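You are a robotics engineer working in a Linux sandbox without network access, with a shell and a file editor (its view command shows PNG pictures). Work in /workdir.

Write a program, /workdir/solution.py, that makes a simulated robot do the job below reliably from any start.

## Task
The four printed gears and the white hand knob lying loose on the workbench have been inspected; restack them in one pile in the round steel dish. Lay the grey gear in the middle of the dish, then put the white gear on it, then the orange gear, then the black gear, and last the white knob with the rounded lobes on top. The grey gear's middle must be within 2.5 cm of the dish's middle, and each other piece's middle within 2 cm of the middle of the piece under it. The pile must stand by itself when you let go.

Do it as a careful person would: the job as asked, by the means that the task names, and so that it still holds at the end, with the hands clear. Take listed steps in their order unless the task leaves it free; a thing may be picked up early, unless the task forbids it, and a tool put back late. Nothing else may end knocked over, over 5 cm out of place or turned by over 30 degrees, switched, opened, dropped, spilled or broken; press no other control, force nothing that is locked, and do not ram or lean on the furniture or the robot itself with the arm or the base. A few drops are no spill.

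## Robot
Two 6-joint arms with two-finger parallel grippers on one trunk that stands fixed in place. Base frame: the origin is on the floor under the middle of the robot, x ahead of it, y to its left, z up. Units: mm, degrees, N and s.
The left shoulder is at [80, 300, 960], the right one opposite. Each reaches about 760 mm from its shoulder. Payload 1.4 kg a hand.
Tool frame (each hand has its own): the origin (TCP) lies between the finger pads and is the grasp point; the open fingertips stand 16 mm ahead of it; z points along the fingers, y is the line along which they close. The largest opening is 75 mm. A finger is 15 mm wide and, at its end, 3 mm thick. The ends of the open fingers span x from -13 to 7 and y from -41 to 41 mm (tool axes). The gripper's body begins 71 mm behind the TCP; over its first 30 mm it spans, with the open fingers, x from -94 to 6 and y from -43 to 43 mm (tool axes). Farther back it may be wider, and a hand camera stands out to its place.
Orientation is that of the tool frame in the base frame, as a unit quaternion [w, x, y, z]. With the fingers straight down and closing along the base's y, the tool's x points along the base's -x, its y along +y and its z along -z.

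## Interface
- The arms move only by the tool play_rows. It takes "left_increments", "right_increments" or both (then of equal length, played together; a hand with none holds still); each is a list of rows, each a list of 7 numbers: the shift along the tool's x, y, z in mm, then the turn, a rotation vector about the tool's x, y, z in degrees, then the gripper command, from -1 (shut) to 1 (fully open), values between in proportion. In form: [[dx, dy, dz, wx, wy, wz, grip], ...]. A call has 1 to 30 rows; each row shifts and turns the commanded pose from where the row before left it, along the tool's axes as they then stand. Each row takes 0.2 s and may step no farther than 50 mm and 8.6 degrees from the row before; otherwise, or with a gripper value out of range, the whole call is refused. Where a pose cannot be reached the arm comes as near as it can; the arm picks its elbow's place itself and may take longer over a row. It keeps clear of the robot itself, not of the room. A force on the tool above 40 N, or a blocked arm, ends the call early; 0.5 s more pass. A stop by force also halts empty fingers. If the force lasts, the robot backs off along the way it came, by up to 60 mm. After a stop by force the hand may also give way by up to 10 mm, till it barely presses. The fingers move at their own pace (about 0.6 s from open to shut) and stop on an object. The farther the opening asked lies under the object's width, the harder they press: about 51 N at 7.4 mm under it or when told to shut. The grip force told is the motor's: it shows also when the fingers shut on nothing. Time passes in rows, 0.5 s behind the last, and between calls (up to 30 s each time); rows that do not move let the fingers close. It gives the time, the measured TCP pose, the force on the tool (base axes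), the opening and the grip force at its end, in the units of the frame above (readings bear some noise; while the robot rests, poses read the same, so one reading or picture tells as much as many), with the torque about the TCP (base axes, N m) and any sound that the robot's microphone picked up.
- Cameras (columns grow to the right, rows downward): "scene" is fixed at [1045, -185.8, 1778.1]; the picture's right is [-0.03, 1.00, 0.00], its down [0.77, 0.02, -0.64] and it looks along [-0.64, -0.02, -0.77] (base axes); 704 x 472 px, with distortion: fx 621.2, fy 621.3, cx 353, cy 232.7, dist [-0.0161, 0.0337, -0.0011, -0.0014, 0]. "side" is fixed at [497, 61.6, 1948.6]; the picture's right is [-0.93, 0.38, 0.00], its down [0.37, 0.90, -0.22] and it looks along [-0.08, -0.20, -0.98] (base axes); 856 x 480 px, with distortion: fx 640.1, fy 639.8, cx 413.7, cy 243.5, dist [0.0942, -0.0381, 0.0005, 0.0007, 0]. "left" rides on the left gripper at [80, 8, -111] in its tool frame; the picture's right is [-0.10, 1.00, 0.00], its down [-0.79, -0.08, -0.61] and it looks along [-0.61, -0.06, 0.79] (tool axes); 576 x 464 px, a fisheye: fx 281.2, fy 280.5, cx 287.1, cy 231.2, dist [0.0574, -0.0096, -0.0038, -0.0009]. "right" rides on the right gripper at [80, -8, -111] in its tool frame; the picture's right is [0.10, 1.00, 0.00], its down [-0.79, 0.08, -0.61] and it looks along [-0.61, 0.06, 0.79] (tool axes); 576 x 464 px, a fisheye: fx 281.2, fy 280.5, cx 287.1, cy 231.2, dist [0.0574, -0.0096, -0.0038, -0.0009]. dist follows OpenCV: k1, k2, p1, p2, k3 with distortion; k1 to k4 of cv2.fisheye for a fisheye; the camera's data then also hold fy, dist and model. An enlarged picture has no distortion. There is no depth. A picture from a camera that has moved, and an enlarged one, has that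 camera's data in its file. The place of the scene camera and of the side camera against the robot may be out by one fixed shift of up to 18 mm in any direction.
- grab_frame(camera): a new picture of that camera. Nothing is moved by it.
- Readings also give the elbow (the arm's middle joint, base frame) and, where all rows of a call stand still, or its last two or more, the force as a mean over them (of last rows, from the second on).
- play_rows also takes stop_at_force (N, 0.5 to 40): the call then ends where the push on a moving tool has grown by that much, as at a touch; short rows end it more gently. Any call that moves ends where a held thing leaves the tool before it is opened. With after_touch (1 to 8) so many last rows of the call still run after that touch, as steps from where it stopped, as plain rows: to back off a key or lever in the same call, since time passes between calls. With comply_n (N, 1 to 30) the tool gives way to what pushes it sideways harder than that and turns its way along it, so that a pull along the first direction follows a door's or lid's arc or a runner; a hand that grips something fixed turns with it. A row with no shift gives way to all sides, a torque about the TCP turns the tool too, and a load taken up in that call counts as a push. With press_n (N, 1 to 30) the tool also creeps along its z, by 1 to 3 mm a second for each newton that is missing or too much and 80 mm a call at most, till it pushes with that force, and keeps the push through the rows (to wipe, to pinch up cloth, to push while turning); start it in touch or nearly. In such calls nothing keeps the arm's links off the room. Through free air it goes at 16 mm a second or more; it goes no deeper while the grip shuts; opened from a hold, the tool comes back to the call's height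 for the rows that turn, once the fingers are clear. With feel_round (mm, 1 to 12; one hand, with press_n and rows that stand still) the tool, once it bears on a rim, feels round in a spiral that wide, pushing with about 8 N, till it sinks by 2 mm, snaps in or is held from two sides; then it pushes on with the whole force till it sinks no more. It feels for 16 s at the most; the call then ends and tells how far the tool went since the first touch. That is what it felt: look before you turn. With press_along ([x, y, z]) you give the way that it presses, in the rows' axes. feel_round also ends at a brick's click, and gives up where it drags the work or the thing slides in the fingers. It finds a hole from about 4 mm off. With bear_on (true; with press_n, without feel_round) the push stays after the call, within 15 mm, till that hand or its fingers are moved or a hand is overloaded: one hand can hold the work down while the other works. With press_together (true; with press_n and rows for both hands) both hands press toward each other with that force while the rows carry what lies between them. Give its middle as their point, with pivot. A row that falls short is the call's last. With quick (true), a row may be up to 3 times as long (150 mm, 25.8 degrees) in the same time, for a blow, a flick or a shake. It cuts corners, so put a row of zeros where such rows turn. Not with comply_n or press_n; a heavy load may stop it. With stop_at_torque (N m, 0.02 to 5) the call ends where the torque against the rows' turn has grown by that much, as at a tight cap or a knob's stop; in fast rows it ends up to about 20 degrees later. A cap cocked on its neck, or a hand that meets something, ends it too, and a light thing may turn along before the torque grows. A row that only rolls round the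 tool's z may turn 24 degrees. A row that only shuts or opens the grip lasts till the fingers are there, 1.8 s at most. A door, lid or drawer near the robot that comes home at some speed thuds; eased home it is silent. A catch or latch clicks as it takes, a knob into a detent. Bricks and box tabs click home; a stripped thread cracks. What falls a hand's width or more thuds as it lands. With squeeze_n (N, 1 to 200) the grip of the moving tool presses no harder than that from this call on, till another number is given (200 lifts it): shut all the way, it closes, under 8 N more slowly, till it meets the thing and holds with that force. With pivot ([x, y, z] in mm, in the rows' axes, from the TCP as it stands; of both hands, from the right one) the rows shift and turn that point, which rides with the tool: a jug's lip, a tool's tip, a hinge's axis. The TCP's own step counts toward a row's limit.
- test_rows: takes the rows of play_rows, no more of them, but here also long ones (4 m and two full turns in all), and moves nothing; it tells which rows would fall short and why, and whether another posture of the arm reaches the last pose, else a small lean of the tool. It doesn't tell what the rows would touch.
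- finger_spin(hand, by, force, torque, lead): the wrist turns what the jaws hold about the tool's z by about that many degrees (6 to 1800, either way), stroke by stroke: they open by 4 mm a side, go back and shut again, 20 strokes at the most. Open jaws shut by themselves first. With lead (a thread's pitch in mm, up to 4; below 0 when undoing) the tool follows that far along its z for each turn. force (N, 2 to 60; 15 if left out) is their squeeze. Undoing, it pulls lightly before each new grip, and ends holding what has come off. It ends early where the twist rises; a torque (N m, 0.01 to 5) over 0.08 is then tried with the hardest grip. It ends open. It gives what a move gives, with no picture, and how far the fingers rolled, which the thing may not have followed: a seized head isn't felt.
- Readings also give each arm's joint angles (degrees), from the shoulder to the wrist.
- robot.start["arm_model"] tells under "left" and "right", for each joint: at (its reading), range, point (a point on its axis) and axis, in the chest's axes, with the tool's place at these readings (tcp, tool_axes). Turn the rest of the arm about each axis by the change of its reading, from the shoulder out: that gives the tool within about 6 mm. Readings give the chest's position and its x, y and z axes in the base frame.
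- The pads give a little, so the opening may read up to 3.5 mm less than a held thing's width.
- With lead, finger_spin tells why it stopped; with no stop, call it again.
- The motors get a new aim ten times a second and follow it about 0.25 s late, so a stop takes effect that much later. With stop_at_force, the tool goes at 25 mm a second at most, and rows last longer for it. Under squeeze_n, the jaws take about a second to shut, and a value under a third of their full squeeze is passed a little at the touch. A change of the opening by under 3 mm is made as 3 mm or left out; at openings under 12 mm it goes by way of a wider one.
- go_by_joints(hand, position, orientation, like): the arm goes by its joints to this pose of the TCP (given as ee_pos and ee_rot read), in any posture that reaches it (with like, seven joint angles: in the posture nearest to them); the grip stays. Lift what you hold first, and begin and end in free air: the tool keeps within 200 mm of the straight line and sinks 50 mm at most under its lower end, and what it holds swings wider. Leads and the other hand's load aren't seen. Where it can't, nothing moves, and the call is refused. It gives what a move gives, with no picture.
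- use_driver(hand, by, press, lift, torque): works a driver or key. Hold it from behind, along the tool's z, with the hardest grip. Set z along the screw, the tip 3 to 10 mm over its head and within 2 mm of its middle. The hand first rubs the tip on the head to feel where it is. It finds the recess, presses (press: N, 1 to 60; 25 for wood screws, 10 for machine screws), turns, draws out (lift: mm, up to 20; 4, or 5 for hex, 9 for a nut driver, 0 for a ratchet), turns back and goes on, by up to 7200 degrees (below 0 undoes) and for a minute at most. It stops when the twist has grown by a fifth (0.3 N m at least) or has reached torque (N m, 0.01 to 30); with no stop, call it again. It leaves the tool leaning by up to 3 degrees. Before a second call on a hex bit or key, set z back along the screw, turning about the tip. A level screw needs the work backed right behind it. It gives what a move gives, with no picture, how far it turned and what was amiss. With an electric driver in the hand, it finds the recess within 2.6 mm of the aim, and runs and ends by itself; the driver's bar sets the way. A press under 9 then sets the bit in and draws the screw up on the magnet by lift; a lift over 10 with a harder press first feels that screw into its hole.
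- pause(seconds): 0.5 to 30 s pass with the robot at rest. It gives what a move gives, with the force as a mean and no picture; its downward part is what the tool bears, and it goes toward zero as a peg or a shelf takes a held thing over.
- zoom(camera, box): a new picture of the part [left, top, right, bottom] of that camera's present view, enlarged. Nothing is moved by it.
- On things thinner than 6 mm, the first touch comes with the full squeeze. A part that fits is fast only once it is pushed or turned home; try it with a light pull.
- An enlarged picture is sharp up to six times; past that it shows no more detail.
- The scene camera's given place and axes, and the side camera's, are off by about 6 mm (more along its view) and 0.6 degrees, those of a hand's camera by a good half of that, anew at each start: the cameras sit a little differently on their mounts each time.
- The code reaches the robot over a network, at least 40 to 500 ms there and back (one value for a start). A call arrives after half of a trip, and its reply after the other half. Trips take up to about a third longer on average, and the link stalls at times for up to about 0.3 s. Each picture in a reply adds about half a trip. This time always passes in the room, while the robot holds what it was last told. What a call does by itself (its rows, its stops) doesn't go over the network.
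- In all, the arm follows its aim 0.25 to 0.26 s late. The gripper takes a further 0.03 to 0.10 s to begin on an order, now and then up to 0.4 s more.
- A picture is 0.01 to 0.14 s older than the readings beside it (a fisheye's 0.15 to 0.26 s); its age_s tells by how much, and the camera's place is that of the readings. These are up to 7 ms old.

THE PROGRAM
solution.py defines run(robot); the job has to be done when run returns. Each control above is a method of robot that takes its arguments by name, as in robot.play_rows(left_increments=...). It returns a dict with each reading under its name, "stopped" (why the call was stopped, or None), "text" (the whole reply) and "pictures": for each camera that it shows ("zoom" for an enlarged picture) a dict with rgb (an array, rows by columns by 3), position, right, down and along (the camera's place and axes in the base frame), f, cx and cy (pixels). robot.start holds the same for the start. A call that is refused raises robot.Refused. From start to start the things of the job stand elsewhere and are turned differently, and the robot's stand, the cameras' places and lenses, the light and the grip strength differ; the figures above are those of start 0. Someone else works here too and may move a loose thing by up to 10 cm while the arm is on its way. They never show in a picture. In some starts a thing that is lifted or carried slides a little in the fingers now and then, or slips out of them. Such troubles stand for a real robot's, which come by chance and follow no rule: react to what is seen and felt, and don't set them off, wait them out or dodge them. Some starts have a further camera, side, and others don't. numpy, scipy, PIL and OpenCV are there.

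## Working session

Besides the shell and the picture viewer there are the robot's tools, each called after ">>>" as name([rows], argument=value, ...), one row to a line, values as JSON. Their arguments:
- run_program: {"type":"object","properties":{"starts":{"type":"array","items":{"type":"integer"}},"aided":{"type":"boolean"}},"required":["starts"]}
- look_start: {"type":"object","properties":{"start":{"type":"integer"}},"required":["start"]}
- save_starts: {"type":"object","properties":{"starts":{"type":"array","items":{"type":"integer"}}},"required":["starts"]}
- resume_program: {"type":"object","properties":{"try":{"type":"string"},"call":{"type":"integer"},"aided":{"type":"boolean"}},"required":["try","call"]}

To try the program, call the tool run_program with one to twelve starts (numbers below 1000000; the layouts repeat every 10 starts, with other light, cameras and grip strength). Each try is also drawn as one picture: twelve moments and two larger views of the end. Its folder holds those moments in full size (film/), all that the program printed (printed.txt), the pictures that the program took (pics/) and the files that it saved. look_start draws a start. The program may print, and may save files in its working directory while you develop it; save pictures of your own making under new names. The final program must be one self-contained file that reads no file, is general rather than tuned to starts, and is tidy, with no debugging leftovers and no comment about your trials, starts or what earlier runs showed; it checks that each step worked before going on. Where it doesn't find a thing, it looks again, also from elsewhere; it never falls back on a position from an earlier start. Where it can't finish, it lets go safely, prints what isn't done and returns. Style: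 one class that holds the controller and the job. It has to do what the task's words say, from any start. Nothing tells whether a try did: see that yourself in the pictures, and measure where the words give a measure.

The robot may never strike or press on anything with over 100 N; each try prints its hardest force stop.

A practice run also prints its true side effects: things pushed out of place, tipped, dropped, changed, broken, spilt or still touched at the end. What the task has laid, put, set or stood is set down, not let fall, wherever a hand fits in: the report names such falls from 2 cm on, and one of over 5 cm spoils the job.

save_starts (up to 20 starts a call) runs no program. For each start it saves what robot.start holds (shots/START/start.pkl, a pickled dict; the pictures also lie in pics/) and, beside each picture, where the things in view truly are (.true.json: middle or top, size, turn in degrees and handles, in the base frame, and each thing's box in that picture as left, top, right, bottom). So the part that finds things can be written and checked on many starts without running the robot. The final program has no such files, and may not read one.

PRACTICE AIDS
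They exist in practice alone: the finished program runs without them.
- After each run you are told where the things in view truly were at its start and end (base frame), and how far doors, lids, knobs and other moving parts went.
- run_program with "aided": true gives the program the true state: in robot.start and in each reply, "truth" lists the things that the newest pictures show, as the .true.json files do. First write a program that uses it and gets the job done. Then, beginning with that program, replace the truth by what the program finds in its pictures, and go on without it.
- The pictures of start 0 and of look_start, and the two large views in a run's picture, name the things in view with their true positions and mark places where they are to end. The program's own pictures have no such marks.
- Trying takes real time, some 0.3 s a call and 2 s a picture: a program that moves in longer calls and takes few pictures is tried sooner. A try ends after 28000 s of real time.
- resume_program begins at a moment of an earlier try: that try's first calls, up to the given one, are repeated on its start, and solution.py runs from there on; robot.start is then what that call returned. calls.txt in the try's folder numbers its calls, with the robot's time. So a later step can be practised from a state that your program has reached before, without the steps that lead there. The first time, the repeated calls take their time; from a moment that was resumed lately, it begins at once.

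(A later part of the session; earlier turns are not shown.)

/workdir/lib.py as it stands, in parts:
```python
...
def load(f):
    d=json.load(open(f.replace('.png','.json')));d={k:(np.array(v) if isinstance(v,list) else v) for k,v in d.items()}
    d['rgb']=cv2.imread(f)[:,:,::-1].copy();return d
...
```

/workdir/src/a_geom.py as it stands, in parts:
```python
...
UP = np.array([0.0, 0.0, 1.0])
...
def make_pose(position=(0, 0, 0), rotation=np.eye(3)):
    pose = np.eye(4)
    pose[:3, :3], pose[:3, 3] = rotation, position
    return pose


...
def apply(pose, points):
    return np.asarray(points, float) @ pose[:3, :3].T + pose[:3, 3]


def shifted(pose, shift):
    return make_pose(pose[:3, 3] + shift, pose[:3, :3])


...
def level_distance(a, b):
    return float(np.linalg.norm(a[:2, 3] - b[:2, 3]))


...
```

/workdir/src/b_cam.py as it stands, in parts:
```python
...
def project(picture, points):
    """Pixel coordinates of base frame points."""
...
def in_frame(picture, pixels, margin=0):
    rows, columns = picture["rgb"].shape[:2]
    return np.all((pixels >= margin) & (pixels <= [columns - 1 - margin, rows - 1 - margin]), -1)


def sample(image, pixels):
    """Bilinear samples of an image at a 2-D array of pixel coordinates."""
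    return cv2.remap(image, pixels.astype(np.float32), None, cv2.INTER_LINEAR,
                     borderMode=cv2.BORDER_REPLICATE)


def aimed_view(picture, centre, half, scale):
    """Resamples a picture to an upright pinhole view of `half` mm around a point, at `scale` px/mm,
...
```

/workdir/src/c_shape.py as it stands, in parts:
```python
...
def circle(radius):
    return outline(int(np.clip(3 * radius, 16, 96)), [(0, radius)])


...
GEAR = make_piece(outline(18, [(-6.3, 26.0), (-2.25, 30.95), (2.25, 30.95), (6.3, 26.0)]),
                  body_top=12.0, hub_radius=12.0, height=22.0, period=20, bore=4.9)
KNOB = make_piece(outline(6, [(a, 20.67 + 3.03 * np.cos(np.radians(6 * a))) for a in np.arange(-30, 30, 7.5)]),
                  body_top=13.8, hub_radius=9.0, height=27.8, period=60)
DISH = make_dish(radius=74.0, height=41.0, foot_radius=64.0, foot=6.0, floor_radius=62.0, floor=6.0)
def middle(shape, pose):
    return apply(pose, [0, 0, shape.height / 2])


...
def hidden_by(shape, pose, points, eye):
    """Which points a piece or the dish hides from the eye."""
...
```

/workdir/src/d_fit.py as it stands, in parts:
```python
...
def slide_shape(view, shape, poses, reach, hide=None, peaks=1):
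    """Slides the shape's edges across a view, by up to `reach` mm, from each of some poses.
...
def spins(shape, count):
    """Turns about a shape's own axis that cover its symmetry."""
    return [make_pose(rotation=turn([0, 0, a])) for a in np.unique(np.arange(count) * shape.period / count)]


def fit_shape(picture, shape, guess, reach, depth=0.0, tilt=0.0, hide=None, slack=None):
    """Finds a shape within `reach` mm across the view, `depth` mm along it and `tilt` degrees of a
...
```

```bash
cd /workdir; sed -i 's/^DISH = .*/DISH = make_dish(radius=73.5, height=32.0, foot_radius=64.5, foot=0.5, floor_radius=63.5, floor=1.2)/' src/c_shape.py
cat >> src/d_fit.py <<'E'
def at_height(pose, shape, eye, height):
    """The pose slid along the line of sight until the shape's middle is at that height."""
    ray = middle(shape, pose) - eye
    return shifted(pose, ray * (height - middle(shape, pose)[2]) / ray[2])


def bench_candidates(picture, shapes, tiles):
    """For each shape, the places on the bench that look most like it, best first."""
    eye = np.asarray(picture["position"], float)
    found = [[] for _ in shapes]
    for tile in tiles[in_frame(picture, project(picture, tiles), -40) & ((tiles - eye) @ picture["along"] > 0)]:
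        view = aimed_view(picture, tile + 12 * UP, 0.72 * TILE + DISH.radius, 0.75)
        for shape, places in zip(shapes, found):
            poses = [make_pose(tile) @ spin for spin in spins(shape, 4)]
            places += [(score, at_height(pose, shape, eye, BENCH + shape.height / 2))
                       for score, pose in slide_shape(view, shape, poses, 0.72 * TILE, peaks=5)]
    ranked = [[] for _ in shapes]
    for places, kept in zip(found, ranked):
        for score, pose in sorted(places, key=lambda place: -place[0])[:150]:
            if all(level_distance(pose, other) > 30 for _, other in kept):
                kept.append((score, pose))
    return ranked


E
sed -i 's/^UP = .*/&\nBENCH = 920.0                 # height of the workbench top\nTILE = 200.0                  # the bench is searched in squares of this size/' src/a_geom.py
cat > t9.py <<'E'
from lib import *
import os
tiles=np.array([[x,y,920.] for x in np.arange(300,800,200) for y in np.arange(-700,701,200)])
for st in sorted(map(int,os.listdir('shots'))):
    s=pickle.load(open(f'shots/{st}/start.pkl','rb'));out=''
    for cam in('scene','side'):
        if cam not in s['pictures']: out+=' NO SIDE';continue
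        tr=[t for t in json.load(open(f'shots/{st}/pics/000_{cam}.true.json'))['things'] if t['name'][:5] in('print','scrap')];t0=time.time()
        R=bench_candidates(s['pictures'][cam],[GEAR,KNOB,DISH],tiles)
        for nm,r in zip(('gear','knob','dish'),R):
            T=[t['centre'][:2] for t in tr if t['name'].endswith(nm)]
            hit=[any(np.linalg.norm(p[:2,3]-c)<38 for c in T) for _,p in r]
            good=[r[i][0] for i in range(len(r)) if hit[i]][:len(T)];bad=[r[i][0] for i in range(len(r)) if not hit[i]]
            g=min(good) if len(good)==len(T) and T else 0
            out+=f" {nm[0]}{len(T)} {g:.2f}/{max(bad):.2f}"+(f"#{sum(b>g for b in bad)}" if g<max(bad) else '')
        out+=' |'
    print(st,out,round(time.time()-t0,1))
E
python3 t9.py
```

```text
0  g4 0.19/0.09 k1 0.38/0.23 d1 0.54/0.21 | g4 0.19/0.11 k1 0.35/0.26 d1 0.67/0.27 | 1.8
1  g4 0.10/0.12#1 k1 0.35/0.27 d1 0.35/0.25 | g4 0.15/0.10 k1 0.35/0.22 d1 0.65/0.22 | 2.8
2  g4 0.18/0.09 k1 0.36/0.23 d1 0.46/0.18 | g4 0.15/0.13 k1 0.31/0.25 d1 0.67/0.25 | 2.3
3  g4 0.19/0.12 k1 0.37/0.22 d1 0.54/0.22 | g4 0.19/0.12 k1 0.40/0.27 d1 0.62/0.22 | 1.7
4  g4 0.19/0.12 k1 0.41/0.22 d1 0.50/0.18 | g4 0.21/0.13 k1 0.38/0.26 d1 0.64/0.21 | 1.9
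5  g4 0.14/0.13 k1 0.33/0.23 d1 0.47/0.16 | g4 0.17/0.10 k1 0.29/0.23 d1 0.61/0.31 | 2.3
6  g4 0.16/0.10 k1 0.40/0.28 d1 0.40/0.31 | g4 0.20/0.09 k1 0.35/0.23 d1 0.60/0.27 | 2.6
7  g4 0.17/0.11 k1 0.41/0.22 d1 0.48/0.19 | g4 0.18/0.10 k1 0.41/0.23 d1 0.64/0.22 | 3.5
8  g4 0.16/0.08 k1 0.35/0.22 d1 0.39/0.14 | g4 0.22/0.13 k1 0.36/0.28 d1 0.66/0.24 | 3.3
9  g4 0.12/0.10 k1 0.25/0.20 d1 0.27/0.24 | g4 0.20/0.09 k1 0.36/0.26 d1 0.70/0.25 | 3.5
10  g4 0.15/0.09 k1 0.36/0.18 d1 0.46/0.18 | g4 0.22/0.13 k1 0.44/0.26 d1 0.61/0.19 | 1.9
11  g4 0.12/0.11 k1 0.38/0.28 d1 0.42/0.23 | g4 0.18/0.11 k1 0.33/0.26 d1 0.69/0.20 | 3.1
12  g4 0.14/0.11 k1 0.41/0.27 d1 0.44/0.19 | g4 0.20/0.10 k1 0.34/0.28 d1 0.65/0.33 | 2.6
13  g4 0.17/0.10 k1 0.36/0.25 d1 0.67/0.23 | g4 0.15/0.13 k1 0.37/0.28 d1 0.71/0.25 | 2.8
14  g4 0.00/0.17#33 k1 0.38/0.28 d1 0.58/0.27 | g4 0.21/0.13 k1 0.37/0.26 d1 0.67/0.21 | 3.2
15  g4 0.15/0.08 k1 0.37/0.28 d1 0.44/0.30 | g4 0.14/0.11 k1 0.31/0.24 d1 0.60/0.18 | 3.3
16  g4 0.18/0.08 k1 0.33/0.28 d1 0.48/0.16 | g4 0.22/0.12 k1 0.42/0.24 d1 0.61/0.22 | 2.1
17  g4 0.14/0.15#1 k1 0.35/0.24 d1 0.51/0.24 | g4 0.16/0.10 k1 0.34/0.24 d1 0.60/0.20 | 2.8
18  g4 0.13/0.09 k1 0.32/0.22 d1 0.45/0.14 | g4 0.21/0.09 k1 0.37/0.25 d1 0.66/0.18 | 2.7
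19  g4 0.09/0.10#2 k1 0.32/0.20 d1 0.41/0.16 | g4 0.17/0.11 k1 0.40/0.26 d1 0.66/0.24 | 2.0
120  g4 0.20/0.07 k1 0.34/0.23 d1 0.42/0.19 | g4 0.14/0.12 k1 0.37/0.29 d1 0.59/0.24 | 2.7
221  g4 0.14/0.10 k1 0.36/0.23 d1 0.38/0.21 | g4 0.19/0.12 k1 0.40/0.24 d1 0.60/0.21 | 1.9
322  g4 0.13/0.13#1 k1 0.37/0.24 d1 0.46/0.23 | g4 0.18/0.09 k1 0.29/0.22 d1 0.66/0.32 | 2.3
423  g4 0.15/0.09 k1 0.36/0.22 d1 0.46/0.14 | g4 0.20/0.13 k1 0.38/0.28 d1 0.68/0.25 | 2.2
524  g4 0.18/0.09 k1 0.36/0.20 d1 0.44/0.16 | g4 0.21/0.10 k1 0.36/0.25 d1 0.70/0.33 | 3.0
625  g4 0.18/0.09 k1 0.37/0.21 d1 0.50/0.20 | g4 0.18/0.11 k1 0.32/0.24 d1 0.58/0.20 | 2.1
726  g4 0.17/0.09 k1 0.35/0.23 d1 0.41/0.20 | g4 0.19/0.11 k1 0.39/0.23 d1 0.64/0.19 | 2.5
827  g4 0.12/0.08 k1 0.35/0.20 d1 0.28/0.20 | g4 0.22/0.11 k1 0.33/0.24 d1 0.64/0.27 | 2.5
928  g4 0.20/0.08 k1 0.33/0.24 d1 0.43/0.14 | g4 0.17/0.11 k1 0.34/0.22 d1 0.69/0.20 | 3.4
1029  g4 0.12/0.14#2 k1 0.36/0.27 d1 0.46/0.23 | g4 0.19/0.13 k1 0.38/0.27 d1 0.68/0.24 | 3.2
2130  g4 0.15/0.11 k1 0.35/0.25 d1 0.42/0.24 | g4 0.19/0.10 k1 0.35/0.22 d1 0.60/0.18 | 2.7
3231  g4 0.15/0.08 k1 0.34/0.24 d1 0.44/0.22 | g4 0.20/0.10 k1 0.35/0.26 d1 0.66/0.22 | 2.8
4332  g4 0.14/0.13 k1 0.41/0.26 d1 0.44/0.22 | g4 0.20/0.11 k1 0.33/0.23 d1 0.67/0.19 | 2.7
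5433  g4 0.18/0.07 k1 0.32/0.22 d1 0.45/0.19 | g4 0.20/0.11 k1 0.38/0.25 d1 0.65/0.20 | 2.6
6534  g4 0.15/0.08 k1 0.32/0.22 d1 0.40/0.19 | g4 0.18/0.10 k1 0.35/0.23 d1 0.60/0.20 | 2.3
7635  g4 0.14/0.12 k1 0.31/0.22 d1 0.38/0.16 | g4 0.23/0.09 k1 0.32/0.27 d1 0.59/0.27 | 2.0
8736  g4 0.20/0.09 k1 0.38/0.25 d1 0.46/0.24 | g4 0.19/0.10 k1 0.37/0.28 d1 0.60/0.30 | 2.0
9837  g4 0.17/0.09 k1 0.37/0.25 d1 0.40/0.20 | g4 0.20/0.10 k1 0.40/0.27 d1 0.51/0.23 | 2.6
10938  g4 0.16/0.12 k1 0.36/0.25 d1 0.27/0.34#1 | g4 0.22/0.09 k1 0.36/0.28 d1 0.67/0.31 | 1.7
11039  g4 0.15/0.13 k1 0.43/0.25 d1 0.49/0.18 | g4 0.19/0.12 k1 0.33/0.22 d1 0.68/0.25 | 2.7
```

```bash
cd /workdir
cat >> src/d_fit.py <<'E'
def colour_at(picture, points):
    """Log brightness and log red-to-blue ratio at each of the points that lie in the picture."""
    pixels = project(picture, points)
    rgb = sample(picture["rgb"], pixels[None])[0][in_frame(picture, pixels)] + 4.0
    return np.c_[np.log(rgb.mean(1)), np.log(rgb[:, 0] / rgb[:, 2])]


def gear_tint(picture, pose, bench_spots, hide=None):
    """The colour of a gear's face as against the wood around some spots of the bench."""
    eye = np.asarray(picture["position"], float)
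    ring = np.vstack([circle(18), circle(22)])
    side = GEAR.body_top if (eye - pose[:3, 3]) @ pose[:3, 2] > 0 else 0.0
    face = apply(pose, np.c_[ring, np.full(len(ring), side)])
    seen = ~(hidden_by(GEAR, pose, face, eye) | (hide(face, eye) if hide else False))
    around = np.vstack([spot[:2] + circle(r) for spot in bench_spots for r in (50, 70)])
    wood = colour_at(picture, np.c_[around, np.full(len(around), BENCH)])
    wood = wood[wood @ [1, 2] >= np.median(wood @ [1, 2])]
    return np.median(colour_at(picture, face[seen] if seen.any() else face), 0) - np.median(wood, 0)


E
cat > t10.py <<'E'
from lib import *
import os
F={k:[] for k in('grey','white','orange','black')};SUP={}
for st in sorted(map(int,os.listdir('shots'))):
    s=pickle.load(open(f'shots/{st}/start.pkl','rb'))
    for cam in('scene','side'):
        p=s['pictures'][cam];tr=dict(zip(['grey','dish','white','orange','black','knob'],json.load(open(f'shots/{st}/pics/000_{cam}.true.json'))['things']))
        P={}
        for k in tr:
            S=GEAR if k in F else KNOB if k=='knob' else DISH
            P[k],sc=fit_shape(p,S,make_pose([*tr[k]['centre'][:2],920]),35,slack=[30,30,5,1,1,30]);SUP.setdefault(k,[]).append(sc)
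        for k in F:F[k].append(gear_tint(p,P[k],[P[j][:3,3] for j in F]))
for k in F:print(k,np.percentile(F[k],[0,5,50,95,100],axis=0).T.round(2).tolist())
for k in SUP:print(k,np.percentile(SUP[k],[0,5,50,95]))
R={}
for st in (0,1,2,3,4,5,6,7,8,9,11,13):
    D=pickle.load(open(f'runs/003_start{st}/data.pkl','rb'));tr=dict(zip(['grey','dish','white','orange','black','knob'],D['truth']))
    for e in D['log'][1:7]:
        for n,S in(('G',GEAR),('K',KNOB)):
            R.setdefault((e['tag'],n),[]).append(fit_shape(e['pic'],S,make_pose([*tr[e['tag']]['centre'][:2],920]),30)[1])
for k in R:print(k,np.percentile(R[k],[0,50,100]))
E
python3 t10.py
```

```text
grey [[-0.28, -0.25, -0.17, -0.09, -0.08], [-0.29, -0.28, -0.23, -0.2, -0.19]]
white [[0.07, 0.09, 0.18, 0.27, 0.28], [-0.2, -0.19, -0.14, -0.11, -0.11]]
orange [[-0.52, -0.48, -0.35, -0.29, -0.23], [0.14, 0.17, 0.21, 0.25, 0.26]]
black [[-0.91, -0.88, -0.8, -0.75, -0.7], [-0.27, -0.26, -0.2, -0.17, -0.17]]
grey [0.14 0.16 0.28 0.38]
dish [0.27 0.32 0.45 0.69]
white [0.15 0.23 0.36 0.44]
orange [0.12 0.16 0.27 0.37]
black [0.12 0.2  0.32 0.44]
knob [0.13 0.23 0.33 0.42]
('grey', 'G') [0.67 0.76 0.82]
('grey', 'K') [0.13 0.16 0.19]
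('dish', 'G') [0.05 0.08 0.09]
('dish', 'K') [0.11 0.13 0.15]
('white', 'G') [0.71 0.75 0.81]
('white', 'K') [0.12 0.16 0.19]
('orange', 'G') [0.56 0.73 0.8 ]
('orange', 'K') [0.13 0.16 0.2 ]
('black', 'G') [0.73 0.79 0.83]
('black', 'K') [0.13 0.14 0.18]
('knob', 'G') [0.08 0.11 0.14]
('knob', 'K') [0.64 0.71 0.73]
```

```bash
cd /workdir && ls && wc -l src/*.py && cat src/a_geom.py src/b_cam.py
```

```text
exp1.py
exp2.py
exp3.py
exp_base.py
kin.py
lib.py
mont.py
mounts.pkl
pics
rect.py
runs
shots
solution.py
src
start0
t1.py
t10.py
t2.py
t3.py
t4.py
t5.py
t6.py
t7.out
t7.py
t8.py
t9.py
v
   82 src/a_geom.py
   77 src/b_cam.py
  120 src/c_shape.py
  153 src/d_fit.py
   52 src/e_kin.py
  484 total
import itertools
from types import SimpleNamespace

import cv2
import numpy as np
from scipy.optimize import linear_sum_assignment
from scipy.spatial.transform import Rotation

UP = np.array([0.0, 0.0, 1.0])
BENCH = 920.0                 # height of the workbench top
TILE = 200.0                  # the bench is searched in squares of this size


# ---------------------------------------------------------------- poses (4 x 4, mm)

def unit(v):
    return v / (np.linalg.norm(v, axis=-1, keepdims=True) + 1e-12)


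def turn(vector):
    """Rotation matrix of a rotation vector given in degrees."""
    return Rotation.from_rotvec(np.asarray(vector, float), degrees=True).as_matrix()


def turn_vector(matrix):
    return Rotation.from_matrix(matrix).as_rotvec(degrees=True)


def turn_between(a, b):
    """The smallest rotation that takes direction a to direction b."""
    return turn(unit(np.cross(a, b)) * angle_between(a, b))


def angle_between(a, b):
    return float(np.degrees(np.arctan2(np.linalg.norm(np.cross(a, b)), np.dot(a, b))))


def wrap(angle, period=360.0):
    return (angle + period / 2) % period - period / 2


def bearing(v):
    return float(np.degrees(np.arctan2(v[1], v[0])))


def make_pose(position=(0, 0, 0), rotation=np.eye(3)):
    pose = np.eye(4)
    pose[:3, :3], pose[:3, 3] = rotation, position
    return pose


def inverse(pose):
    return make_pose(-pose[:3, :3].T @ pose[:3, 3], pose[:3, :3].T)


def apply(pose, points):
    return np.asarray(points, float) @ pose[:3, :3].T + pose[:3, 3]


def shifted(pose, shift):
    return make_pose(pose[:3, 3] + shift, pose[:3, :3])


def turned(pose, rotation):
    """The pose turned about its own origin by a rotation given in base axes."""
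    return make_pose(pose[:3, 3], rotation @ pose[:3, :3])


def blend(a, b, share):
    rotation = a[:3, :3] @ turn(share * turn_vector(a[:3, :3].T @ b[:3, :3]))
    return make_pose(a[:3, 3] + share * (b[:3, 3] - a[:3, 3]), rotation)


def level_distance(a, b):
    return float(np.linalg.norm(a[:2, 3] - b[:2, 3]))


def tool_rotation(heading, lean):
    """Fingers that close along a level line and lean from straight down toward a heading."""
    return turn([0, 0, heading]) @ turn([0, -lean, 0]) @ np.diag([-1.0, 1.0, -1.0])


# ---------------------------------------------------------------- cameras

def camera_axes(picture):
    return np.array([picture["right"], picture["down"], picture["along"]], float)


def project(picture, points):
    """Pixel coordinates of base frame points."""
    local = (np.asarray(points, float) - picture["position"]) @ camera_axes(picture).T
    x, y, z = local[..., 0], local[..., 1], local[..., 2]
    k = picture.get("dist")
    if picture.get("model") == "fisheye":
        r = np.hypot(x, y) + 1e-9
        t = np.arctan2(r, z)
        scale = t * np.polyval([k[3], k[2], k[1], k[0], 1], np.minimum(t, 1.4) ** 2) / r
        x, y = x * scale, y * scale
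    else:
        x, y = x / np.maximum(z, 1.0), y / np.maximum(z, 1.0)
        if k is not None:
            r2 = np.minimum(x * x + y * y, 1.5)
            radial = np.polyval([k[4], k[1], k[0], 1], r2)
            x, y = (x * radial + 2 * k[2] * x * y + k[3] * (r2 + 2 * x * x),
                    y * radial + 2 * k[3] * x * y + k[2] * (r2 + 2 * y * y))
    return np.stack([picture["cx"] + picture["f"] * x,
                     picture["cy"] + picture.get("fy", picture["f"]) * y], -1)


def pixel_rays(view, pixels):
    """Rays of unit depth through pixels of a distortion-free view."""
    flat = (np.asarray(pixels, float) - [view["cx"], view["cy"]]) / view["f"]
    return flat @ camera_axes(view)[:2] + view["along"]


def in_frame(picture, pixels, margin=0):
    rows, columns = picture["rgb"].shape[:2]
    return np.all((pixels >= margin) & (pixels <= [columns - 1 - margin, rows - 1 - margin]), -1)


def sample(image, pixels):
    """Bilinear samples of an image at a 2-D array of pixel coordinates."""
    return cv2.remap(image, pixels.astype(np.float32), None, cv2.INTER_LINEAR,
                     borderMode=cv2.BORDER_REPLICATE)


def aimed_view(picture, centre, half, scale):
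    """Resamples a picture to an upright pinhole view of `half` mm around a point, at `scale` px/mm,
    and adds the structure tensor of its colour gradients."""
    position = np.asarray(picture["position"], float)
    along = unit(centre - position)
    right = unit(np.cross(along, [1e-3, 0, 1]))
    size = 2 * int(half * scale) + 1
    view = dict(position=position, right=right, down=np.cross(along, right), along=along,
                f=scale * np.linalg.norm(centre - position), cx=size // 2, cy=size // 2, scale=scale)
    grid = np.dstack(np.meshgrid(np.arange(size), np.arange(size)))
    pixels = project(picture, position + 100 * pixel_rays(view, grid))
    source = picture["rgb"].astype(np.float32)
    shrink = np.linalg.norm(pixels[size // 2, size // 2 + 1] - pixels[size // 2, size // 2])
    if shrink > 1.3:
        source = cv2.GaussianBlur(source, (0, 0), 0.4 * min(shrink, 10))
    view["rgb"] = sample(source, pixels)
    view["valid"] = in_frame(picture, pixels, 1).astype(np.float32)
    tone = 16 * np.sqrt(cv2.GaussianBlur(view["rgb"], (0, 0), 0.8 + 0.15 * scale) + 4)
    gx, gy = (cv2.Sobel(tone, cv2.CV_32F, *order, scale=1 / 8) for order in ((1, 0), (0, 1)))
    view["tensor"] = np.dstack([(gx * gx).mean(2), (gx * gy).mean(2), (gy * gy).mean(2)])
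    view["tensor"] *= view["valid"][..., None]
    energy = (view["tensor"][..., 0] + view["tensor"][..., 2])[view["valid"] > 0]
    view["grain"] = max(0.25, float(np.sqrt(np.percentile(energy, 35)))) if energy.size else 1.0
    return view


def edge_evidence(tensor, nx, ny, grain):
    """Gradient strength along a normal, and how far (0 to 1) it speaks for an edge with that normal."""
    xx, xy, yy = tensor[..., 0], tensor[..., 1], tensor[..., 2]
    across = np.maximum(xx * nx * nx + 2 * xy * nx * ny + yy * ny * ny, 0)
    return np.sqrt(across), across / (across + (3 * grain) ** 2) * (across / (xx + yy + 1e-9)) ** 3
```

```bash
cd /workdir && cat src/c_shape.py src/d_fit.py src/e_kin.py
```

```text
# ---------------------------------------------------------------- shapes (origin: middle of the foot)

def outline(repeats, profile):
    """Polygon made of a repeated run of (degrees, radius) corners."""
    polar = np.array([(a + k * 360 / repeats, r) for k in range(repeats) for a, r in profile])
    angles = np.radians(polar[:, 0])
    return polar[:, 1:] * np.c_[np.cos(angles), np.sin(angles)]


def circle(radius):
    return outline(int(np.clip(3 * radius, 16, 96)), [(0, radius)])


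def line_samples(starts, ends, spacing=2.5):
    """Rows of point, direction and length for short pieces of straight lines."""
    rows = [np.zeros((0, 7))]
    for a, b in zip(starts, ends):
        length = np.linalg.norm(b - a)
        n = max(1, round(length / spacing))
        points = a + np.outer((np.arange(n) + 0.5) / n, b - a)
        rows.append(np.c_[points, np.tile([*unit(b - a), length / n], (n, 1))])
    return np.vstack(rows)


def ring_samples(polygon, height, spacing=2.5):
    corners = np.c_[polygon, np.full(len(polygon), height)]
    return line_samples(corners, np.roll(corners, -1, 0), spacing)


def make_piece(body, body_top, hub_radius, height, period, bore=None):
    """A flat body with a round hub on it."""
    prisms = [(body, 0.0, body_top), (circle(hub_radius), body_top, height)]
    rings = [ring_samples(polygon, z) for polygon, low, high in prisms for z in (low, high)]
    if bore:
        rings += [ring_samples(circle(bore), z) for z in (0.0, height)]
    radii = np.linalg.norm(body, axis=1)
    profile = np.interp(np.radians(np.arange(-180, 180.5, 0.5)),
                        np.arctan2(body[:, 1], body[:, 0]), radii, period=2 * np.pi)
    return SimpleNamespace(prisms=prisms, edges=np.vstack(rings), profile=profile, radius=radii.max(),
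                           core=radii.min(), body_top=body_top, hub_radius=hub_radius,
                           height=height, period=period)


def make_dish(radius, height, foot_radius, foot, floor_radius, floor):
    rings = [ring_samples(circle(r), z, 5) for r, z in ((radius, height), (foot_radius, foot), (floor_radius, floor))]
    return SimpleNamespace(prisms=[], edges=np.vstack(rings), radius=radius, height=height,
                           wall=(foot_radius + floor_radius) / 2, floor=floor, period=0)


GEAR = make_piece(outline(18, [(-6.3, 26.0), (-2.25, 30.95), (2.25, 30.95), (6.3, 26.0)]),
                  body_top=12.0, hub_radius=12.0, height=22.0, period=20, bore=4.9)
KNOB = make_piece(outline(6, [(a, 20.67 + 3.03 * np.cos(np.radians(6 * a))) for a in np.arange(-30, 30, 7.5)]),
                  body_top=13.8, hub_radius=9.0, height=27.8, period=60)
DISH = make_dish(radius=73.5, height=32.0, foot_radius=64.5, foot=0.5, floor_radius=63.5, floor=1.2)


def middle(shape, pose):
    return apply(pose, [0, 0, shape.height / 2])


def sight_lines(points, eye, pose, reach):
    """Points along the lines of sight from model points toward the eye, in a body's own frame."""
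    back = inverse(pose)
    points, eye = apply(back, points), apply(back, eye)
    steps = np.r_[0.7:8:0.9, 8:reach:2.0]
    return (points[:, None] + unit(eye - points)[:, None] * steps[:, None]).transpose(2, 0, 1)


def hidden_by(shape, pose, points, eye):
    """Which points a piece or the dish hides from the eye."""
    if not shape.prisms:
        local, eye = apply(inverse(pose), points), apply(inverse(pose), eye)
        rays = unit(eye - local)
        at_rim = local + rays * ((shape.height - local[:, 2]) / np.maximum(rays[:, 2], 1e-3))[:, None]
        span = (at_rim - local)[:, :2]
        share = np.clip(-(local[:, :2] * span).sum(1) / ((span * span).sum(1) + 1e-9), 0, 1)
        nearest = np.linalg.norm(local[:, :2] + share[:, None] * span, axis=1)
        within = np.linalg.norm(local[:, :2], axis=1) < shape.wall
        through_mouth = np.linalg.norm(at_rim[:, :2], axis=1) < shape.radius - 2
        behind = through_mouth | (nearest < shape.wall)
        return (local[:, 2] < shape.height - 1) & np.where(within, ~through_mouth, behind)
    x, y, z = sight_lines(points, eye, pose, 76)
    rim = shape.profile[np.rint(2 * np.degrees(np.arctan2(y, x))).astype(int) + 360]
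    solid = np.hypot(x, y) < np.where(z < shape.body_top - 0.05, rim, shape.hub_radius) - 0.3
    return (solid & (z > 0.05) & (z < shape.height - 0.05)).any(1)


def hidden_by_fingers(tool, gap, points, eye):
    x, y, z = sight_lines(points, eye, tool, 110)
    back = 17 - z
    return ((back > 0) & (x < 8) & (x > -13 - 0.9 * back)
            & (abs(y) > gap / 2 - 1) & (abs(y) < gap / 2 + 5 + 0.45 * back)).any(1)


def visible_edges(shape, pose, eye, hide=None):
    """The edge samples of a shape, in its own frame, that the eye can see."""
    local_eye = apply(inverse(pose), eye)
    edges = [shape.edges]
    for polygon, low, high in shape.prisms:
        side = unit(np.roll(polygon, -1, 0) - polygon)
        facing = ((local_eye[:2] - polygon) * np.c_[side[:, 1], -side[:, 0]]).sum(1) > 0
        sharp = (side * np.roll(side, 1, 0)).sum(1) < 0.6
        corners = polygon[(facing != np.roll(facing, 1)) | (facing & sharp)]
        for z in low + (high - low) * np.array([0.2, 0.5, 0.8]):
            edges.append(np.c_[corners, np.tile([z, *UP, (high - low) / 5], (len(corners), 1))])
    edges = np.vstack(edges)
    points = apply(pose, edges[:, :3])
    seen = ~hidden_by(shape, pose, points, eye)
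    if hide is not None:
        seen[seen] = ~hide(points[seen], eye)
    return edges[seen]


def project_edges(view, edges, pose):
    """Pixels, image normals and image lengths of edge samples."""
    pixels = project(view, apply(pose, edges[:, :3]))
    along = project(view, apply(pose, edges[:, :3] + 0.1 * edges[:, 3:6])) - pixels
    return pixels, unit(along)[:, ::-1] * [1, -1], 10 * np.linalg.norm(along, axis=1) * edges[:, 6]


# ---------------------------------------------------------------- fitting shapes to pictures

def direction_maps(view, bins=8):
    """Edge evidence for each of a few edge directions, less what any direction would find there."""
    angles = np.arange(bins) * np.pi / bins
    maps = np.array([cv2.GaussianBlur(
        edge_evidence(view["tensor"], float(np.cos(a)), float(np.sin(a)), view["grain"])[1], (0, 0), 0.8)
        for a in angles])
    return maps - 0.5 * np.roll(maps, bins // 2, 0) - 0.5 * maps.mean(0)


def slide_shape(view, shape, poses, reach, hide=None, peaks=1):
    """Slides the shape's edges across a view, by up to `reach` mm, from each of some poses.
    Returns the best places as (score, pose), best first."""
    span = int(reach * view["scale"])
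    maps = np.pad(direction_maps(view), ((0, 0), (span, span), (span, span)))
    windows = np.lib.stride_tricks.sliding_window_view(maps, (2 * span + 1,) * 2, axis=(1, 2))
    found = []
    for pose in poses:
        pixels, normals, lengths = project_edges(view, visible_edges(shape, pose, view["position"], hide), pose)
        bins = np.rint(np.arctan2(normals[:, 1], normals[:, 0]) / np.pi * len(maps)).astype(int) % len(maps)
        score = np.zeros(windows.shape[-2:], np.float32)
        shares = (lengths / (lengths.sum() + 1e-9)).astype(np.float32)
        for i in np.flatnonzero(in_frame(view, pixels)):
            score += shares[i] * windows[bins[i], round(pixels[i, 1]), round(pixels[i, 0])]
        depth = (middle(shape, pose) - view["position"]) @ view["along"]
        for _ in range(peaks):
            _, best, _, at = cv2.minMaxLoc(score)
            shift = (np.array(at) - span) @ camera_axes(view)[:2] * depth / view["f"]
            found.append((best, shifted(pose, shift)))
            cv2.circle(score, at, int(0.6 * shape.radius * view["scale"]), -1.0, -1)
    return sorted(found, key=lambda item: -item[0])


def match_edges(view, pixels, normals, window):
    """Offset along its normal, and evidence, of the picture's edge that suits each sample best."""
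    offsets = np.arange(-np.ceil(window) - 1, np.ceil(window) + 1.5, 0.5)
    tensor = sample(view["tensor"], pixels[:, None] + normals[:, None] * offsets[:, None])
    strength, evidence = edge_evidence(tensor, normals[:, :1], normals[:, 1:], view["grain"])
    before, here, after = strength[:, :-4], strength[:, 2:-2], strength[:, 4:]
    peak = (here >= strength[:, 1:-3]) & (here > strength[:, 3:-1]) & (2 * here > before + after)
    evidence, offsets = evidence[:, 2:-2] * peak, offsets[2:-2]
    pick = np.arange(len(pixels)), np.argmax(evidence * here ** 0.3 * np.exp(-(offsets / window) ** 2), 1)
    fraction = (after - before)[pick] / (2 * np.maximum((2 * here - before - after)[pick], 1e-6))
    return offsets[pick[1]] + np.clip(fraction, -0.5, 0.5), evidence[pick]


def align_edges(view, edges_at, pose, prior, slack, windows):
    """Moves a pose until the edges given by `edges_at(pose)` lie on those of the view. `slack` holds how
    far it may stray from the prior pose: mm along, then degrees about the base axes. Returns the pose
    and the share of the edges that the picture bears out."""
    support = 0.0
    for window in windows:
        edges = edges_at(pose)
        if len(edges) < 12:
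            return pose, 0.0
        window = max(window * view["scale"], 1.5)
        for _ in range(3):
            pixels, normals, lengths = project_edges(view, edges, pose)
            offset, evidence = match_edges(view, pixels, normals, window)
            points = apply(pose, edges[:, :3])
            depth = (points - view["position"]) @ view["along"]
            slope = ((pixels - [view["cx"], view["cy"]]) * normals).sum(1)
            by_shift = np.c_[view["f"] * normals, -slope] @ camera_axes(view) / depth[:, None]
            jacobian = np.c_[by_shift, np.radians(np.cross(points - pose[:3, 3], by_shift))]
            weight = evidence * lengths / (1 + (offset / (0.4 * window)) ** 2) ** 2 / (view["scale"] * window)
            stray = np.r_[pose[:3, 3] - prior[:3, 3], turn_vector(turn_between(prior[:3, 2], pose[:3, 2]))]
            stiffness = np.asarray(slack, float) ** -2
            step = np.linalg.solve((jacobian.T * weight) @ jacobian + np.diag(stiffness),
                                   jacobian.T @ (weight * offset) - stiffness * stray)
            pose = turned(shifted(pose, step[:3]), turn(step[3:]))
        shown = lengths * sample(view["valid"], pixels[None])[0] * in_frame(view, pixels)
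        close = np.exp(-(offset / max(1.0, 0.45 * view["scale"])) ** 2)
        support = float((shown * evidence * close).sum() / max(shown.sum(), 0.6 * lengths.sum()))
    return pose, support


def spins(shape, count):
    """Turns about a shape's own axis that cover its symmetry."""
    return [make_pose(rotation=turn([0, 0, a])) for a in np.unique(np.arange(count) * shape.period / count)]


def fit_shape(picture, shape, guess, reach, depth=0.0, tilt=0.0, hide=None, slack=None):
    """Finds a shape within `reach` mm across the view, `depth` mm along it and `tilt` degrees of a
    guess. With no reach it only follows the shape from the guess. Returns the pose and its support."""
    eye, centre = np.asarray(picture["position"], float), middle(shape, guess)
    distance = np.linalg.norm(centre - eye)
    extent = (shape.radius + 8) / np.sqrt(1 - min(0.7, shape.radius / distance)) + reach
    size = np.sqrt(GEAR.radius / shape.radius)
    slack = slack or [30, 30, 30, 4, 4, 30]

    def edges_at(pose):
        return visible_edges(shape, pose, eye, hide)

    starts = [guess]
    if reach:
        coarse = aimed_view(picture, centre, extent, 1.1 * size)
        depths = np.linspace(-depth, depth, 2 * round(depth / (0.06 * distance)) + 1) * (depth > 0.03 * distance)
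        tilts = np.linspace(-tilt, tilt, 2 * round(tilt / 4) + 1)
        poses = [turned(shifted(guess, d * coarse["along"]), turn(t * coarse["right"])) @ spin
                 for d, t, spin in itertools.product(depths, tilts, spins(shape, 4 if shape is GEAR else 6))]
        starts = [pose for _, pose in slide_shape(coarse, shape, poses, reach, hide)[:5]]
    view = aimed_view(picture, centre, extent, 2.0 * size)
    pose, _ = max((align_edges(view, edges_at, start, guess, slack, np.array([3.0, 2.0, 1.2]) / size)
                   for start in starts), key=lambda fit: fit[1])
    view = aimed_view(picture, middle(shape, pose), extent - reach, 4.0 * size ** 2)
    return align_edges(view, edges_at, pose, guess, slack, np.array([1.2, 0.8, 0.5]) / size ** 2)


def at_height(pose, shape, eye, height):
    """The pose slid along the line of sight until the shape's middle is at that height."""
    ray = middle(shape, pose) - eye
    return shifted(pose, ray * (height - middle(shape, pose)[2]) / ray[2])


def bench_candidates(picture, shapes, tiles):
    """For each shape, the places on the bench that look most like it, best first."""
    eye = np.asarray(picture["position"], float)
    found = [[] for _ in shapes]
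    for tile in tiles[in_frame(picture, project(picture, tiles), -40) & ((tiles - eye) @ picture["along"] > 0)]:
        view = aimed_view(picture, tile + 12 * UP, 0.72 * TILE + DISH.radius, 0.75)
        for shape, places in zip(shapes, found):
            poses = [make_pose(tile) @ spin for spin in spins(shape, 4)]
            places += [(score, at_height(pose, shape, eye, BENCH + shape.height / 2))
                       for score, pose in slide_shape(view, shape, poses, 0.72 * TILE, peaks=5)]
    ranked = [[] for _ in shapes]
    for places, kept in zip(found, ranked):
        for score, pose in sorted(places, key=lambda place: -place[0])[:150]:
            if all(level_distance(pose, other) > 30 for _, other in kept):
                kept.append((score, pose))
    return ranked


def colour_at(picture, points):
    """Log brightness and log red-to-blue ratio at each of the points that lie in the picture."""
    pixels = project(picture, points)
    rgb = sample(picture["rgb"], pixels[None])[0][in_frame(picture, pixels)] + 4.0
    return np.c_[np.log(rgb.mean(1)), np.log(rgb[:, 0] / rgb[:, 2])]


def gear_tint(picture, pose, bench_spots, hide=None):
    """The colour of a gear's face as against the wood around some spots of the bench."""
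    eye = np.asarray(picture["position"], float)
    ring = np.vstack([circle(18), circle(22)])
    side = GEAR.body_top if (eye - pose[:3, 3]) @ pose[:3, 2] > 0 else 0.0
    face = apply(pose, np.c_[ring, np.full(len(ring), side)])
    seen = ~(hidden_by(GEAR, pose, face, eye) | (hide(face, eye) if hide else False))
    around = np.vstack([spot[:2] + circle(r) for spot in bench_spots for r in (50, 70)])
    wood = colour_at(picture, np.c_[around, np.full(len(around), BENCH)])
    wood = wood[wood @ [1, 2] >= np.median(wood @ [1, 2])]
    return np.median(colour_at(picture, face[seen] if seen.any() else face), 0) - np.median(wood, 0)


# ---------------------------------------------------------------- arm kinematics

def make_linkage(model, chest):
    """Reduces the robot's arm model to a turning column, two links and a three-axis wrist."""
    moving = [i for i, (low, high) in enumerate(model["range"]) if high > low]
    points = apply(chest, np.array(model["point"])[moving])
    axes = np.array(model["axis"])[moving] @ chest[:3, :3].T
    tool = chest @ make_pose(model["tcp"], np.array(model["tool_axes"]).T)
    wrist = points[5] + axes[5] * ((points[4] - points[5]) @ axes[5])
    across = unit(np.cross(UP, wrist - points[0]))
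    natural = [UP, across, across, across, np.cross(across, tool[:3, 2]), tool[:3, 2]]
    linkage = SimpleNamespace(
        column=np.r_[points[0, :2], points[1, 2]], offset=np.linalg.norm((points[1] - points[0])[:2]),
        lengths=np.linalg.norm([points[2] - points[1], points[3] - points[2], wrist - points[3]], axis=1),
        wrist=apply(inverse(tool), wrist), signs=np.sign((axes * natural).sum(1)), zero=np.zeros(6),
        limits=np.array(model["range"])[moving])
    linkage.zero = np.array(model["at"])[moving] - joint_angles(linkage, tool)[0]
    return linkage


def joint_angles(linkage, tool):
    """The joint angles of the elbow-up posture, and the mm by which the arm could stretch farther."""
    upper, fore, hand = linkage.lengths
    wrist, z = apply(tool, linkage.wrist) - linkage.column, tool[:3, 2]
    swing = np.arctan2(wrist[1], wrist[0])
    out, across = np.array([np.cos(swing), np.sin(swing), 0]), np.array([-np.sin(swing), np.cos(swing), 0])
    pitch = np.arctan2(z @ out, z[2]) % (2 * np.pi)
    r, h = wrist @ out - linkage.offset - hand * np.sin(pitch), wrist[2] - hand * np.cos(pitch)
    elbow = np.arccos(np.clip((r * r + h * h - upper ** 2 - fore ** 2) / (2 * upper * fore), -1, 1))
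    shoulder = np.arctan2(r, h) - np.arctan2(fore * np.sin(elbow), upper + fore * np.cos(elbow))
    hinge = out * np.cos(pitch) - UP * np.sin(pitch)
    angles = [swing, shoulder, elbow, pitch - shoulder - elbow, -np.arcsin(np.clip(z @ across, -1, 1)),
              np.arctan2(-hinge @ tool[:3, 1], hinge @ tool[:3, 0])]
    return linkage.zero + linkage.signs * np.degrees(angles), upper + fore - np.hypot(r, h)


def tool_pose(linkage, angles):
    swing, shoulder, elbow, bend, sway, roll = (angles - linkage.zero) * linkage.signs
    pitches = np.radians(np.cumsum([shoulder, elbow, bend]))
    wrist = [linkage.offset + linkage.lengths @ np.sin(pitches), 0, linkage.lengths @ np.cos(pitches)]
    rotation = turn([0, 0, swing]) @ Rotation.from_euler(
        "YXZ", [shoulder + elbow + bend, sway, roll], degrees=True).as_matrix()
    return make_pose(linkage.column + turn([0, 0, swing]) @ wrist - rotation @ linkage.wrist, rotation)


def reach_margin(linkage, tool):
    """Room left at a pose: the least of the joints' degrees to their ends and the spare stretch in mm."""
    angles, stretch = joint_angles(linkage, tool)
    room = np.minimum(angles - linkage.limits[:, 0], linkage.limits[:, 1] - angles)
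    return float(min(room.min(), stretch))
```

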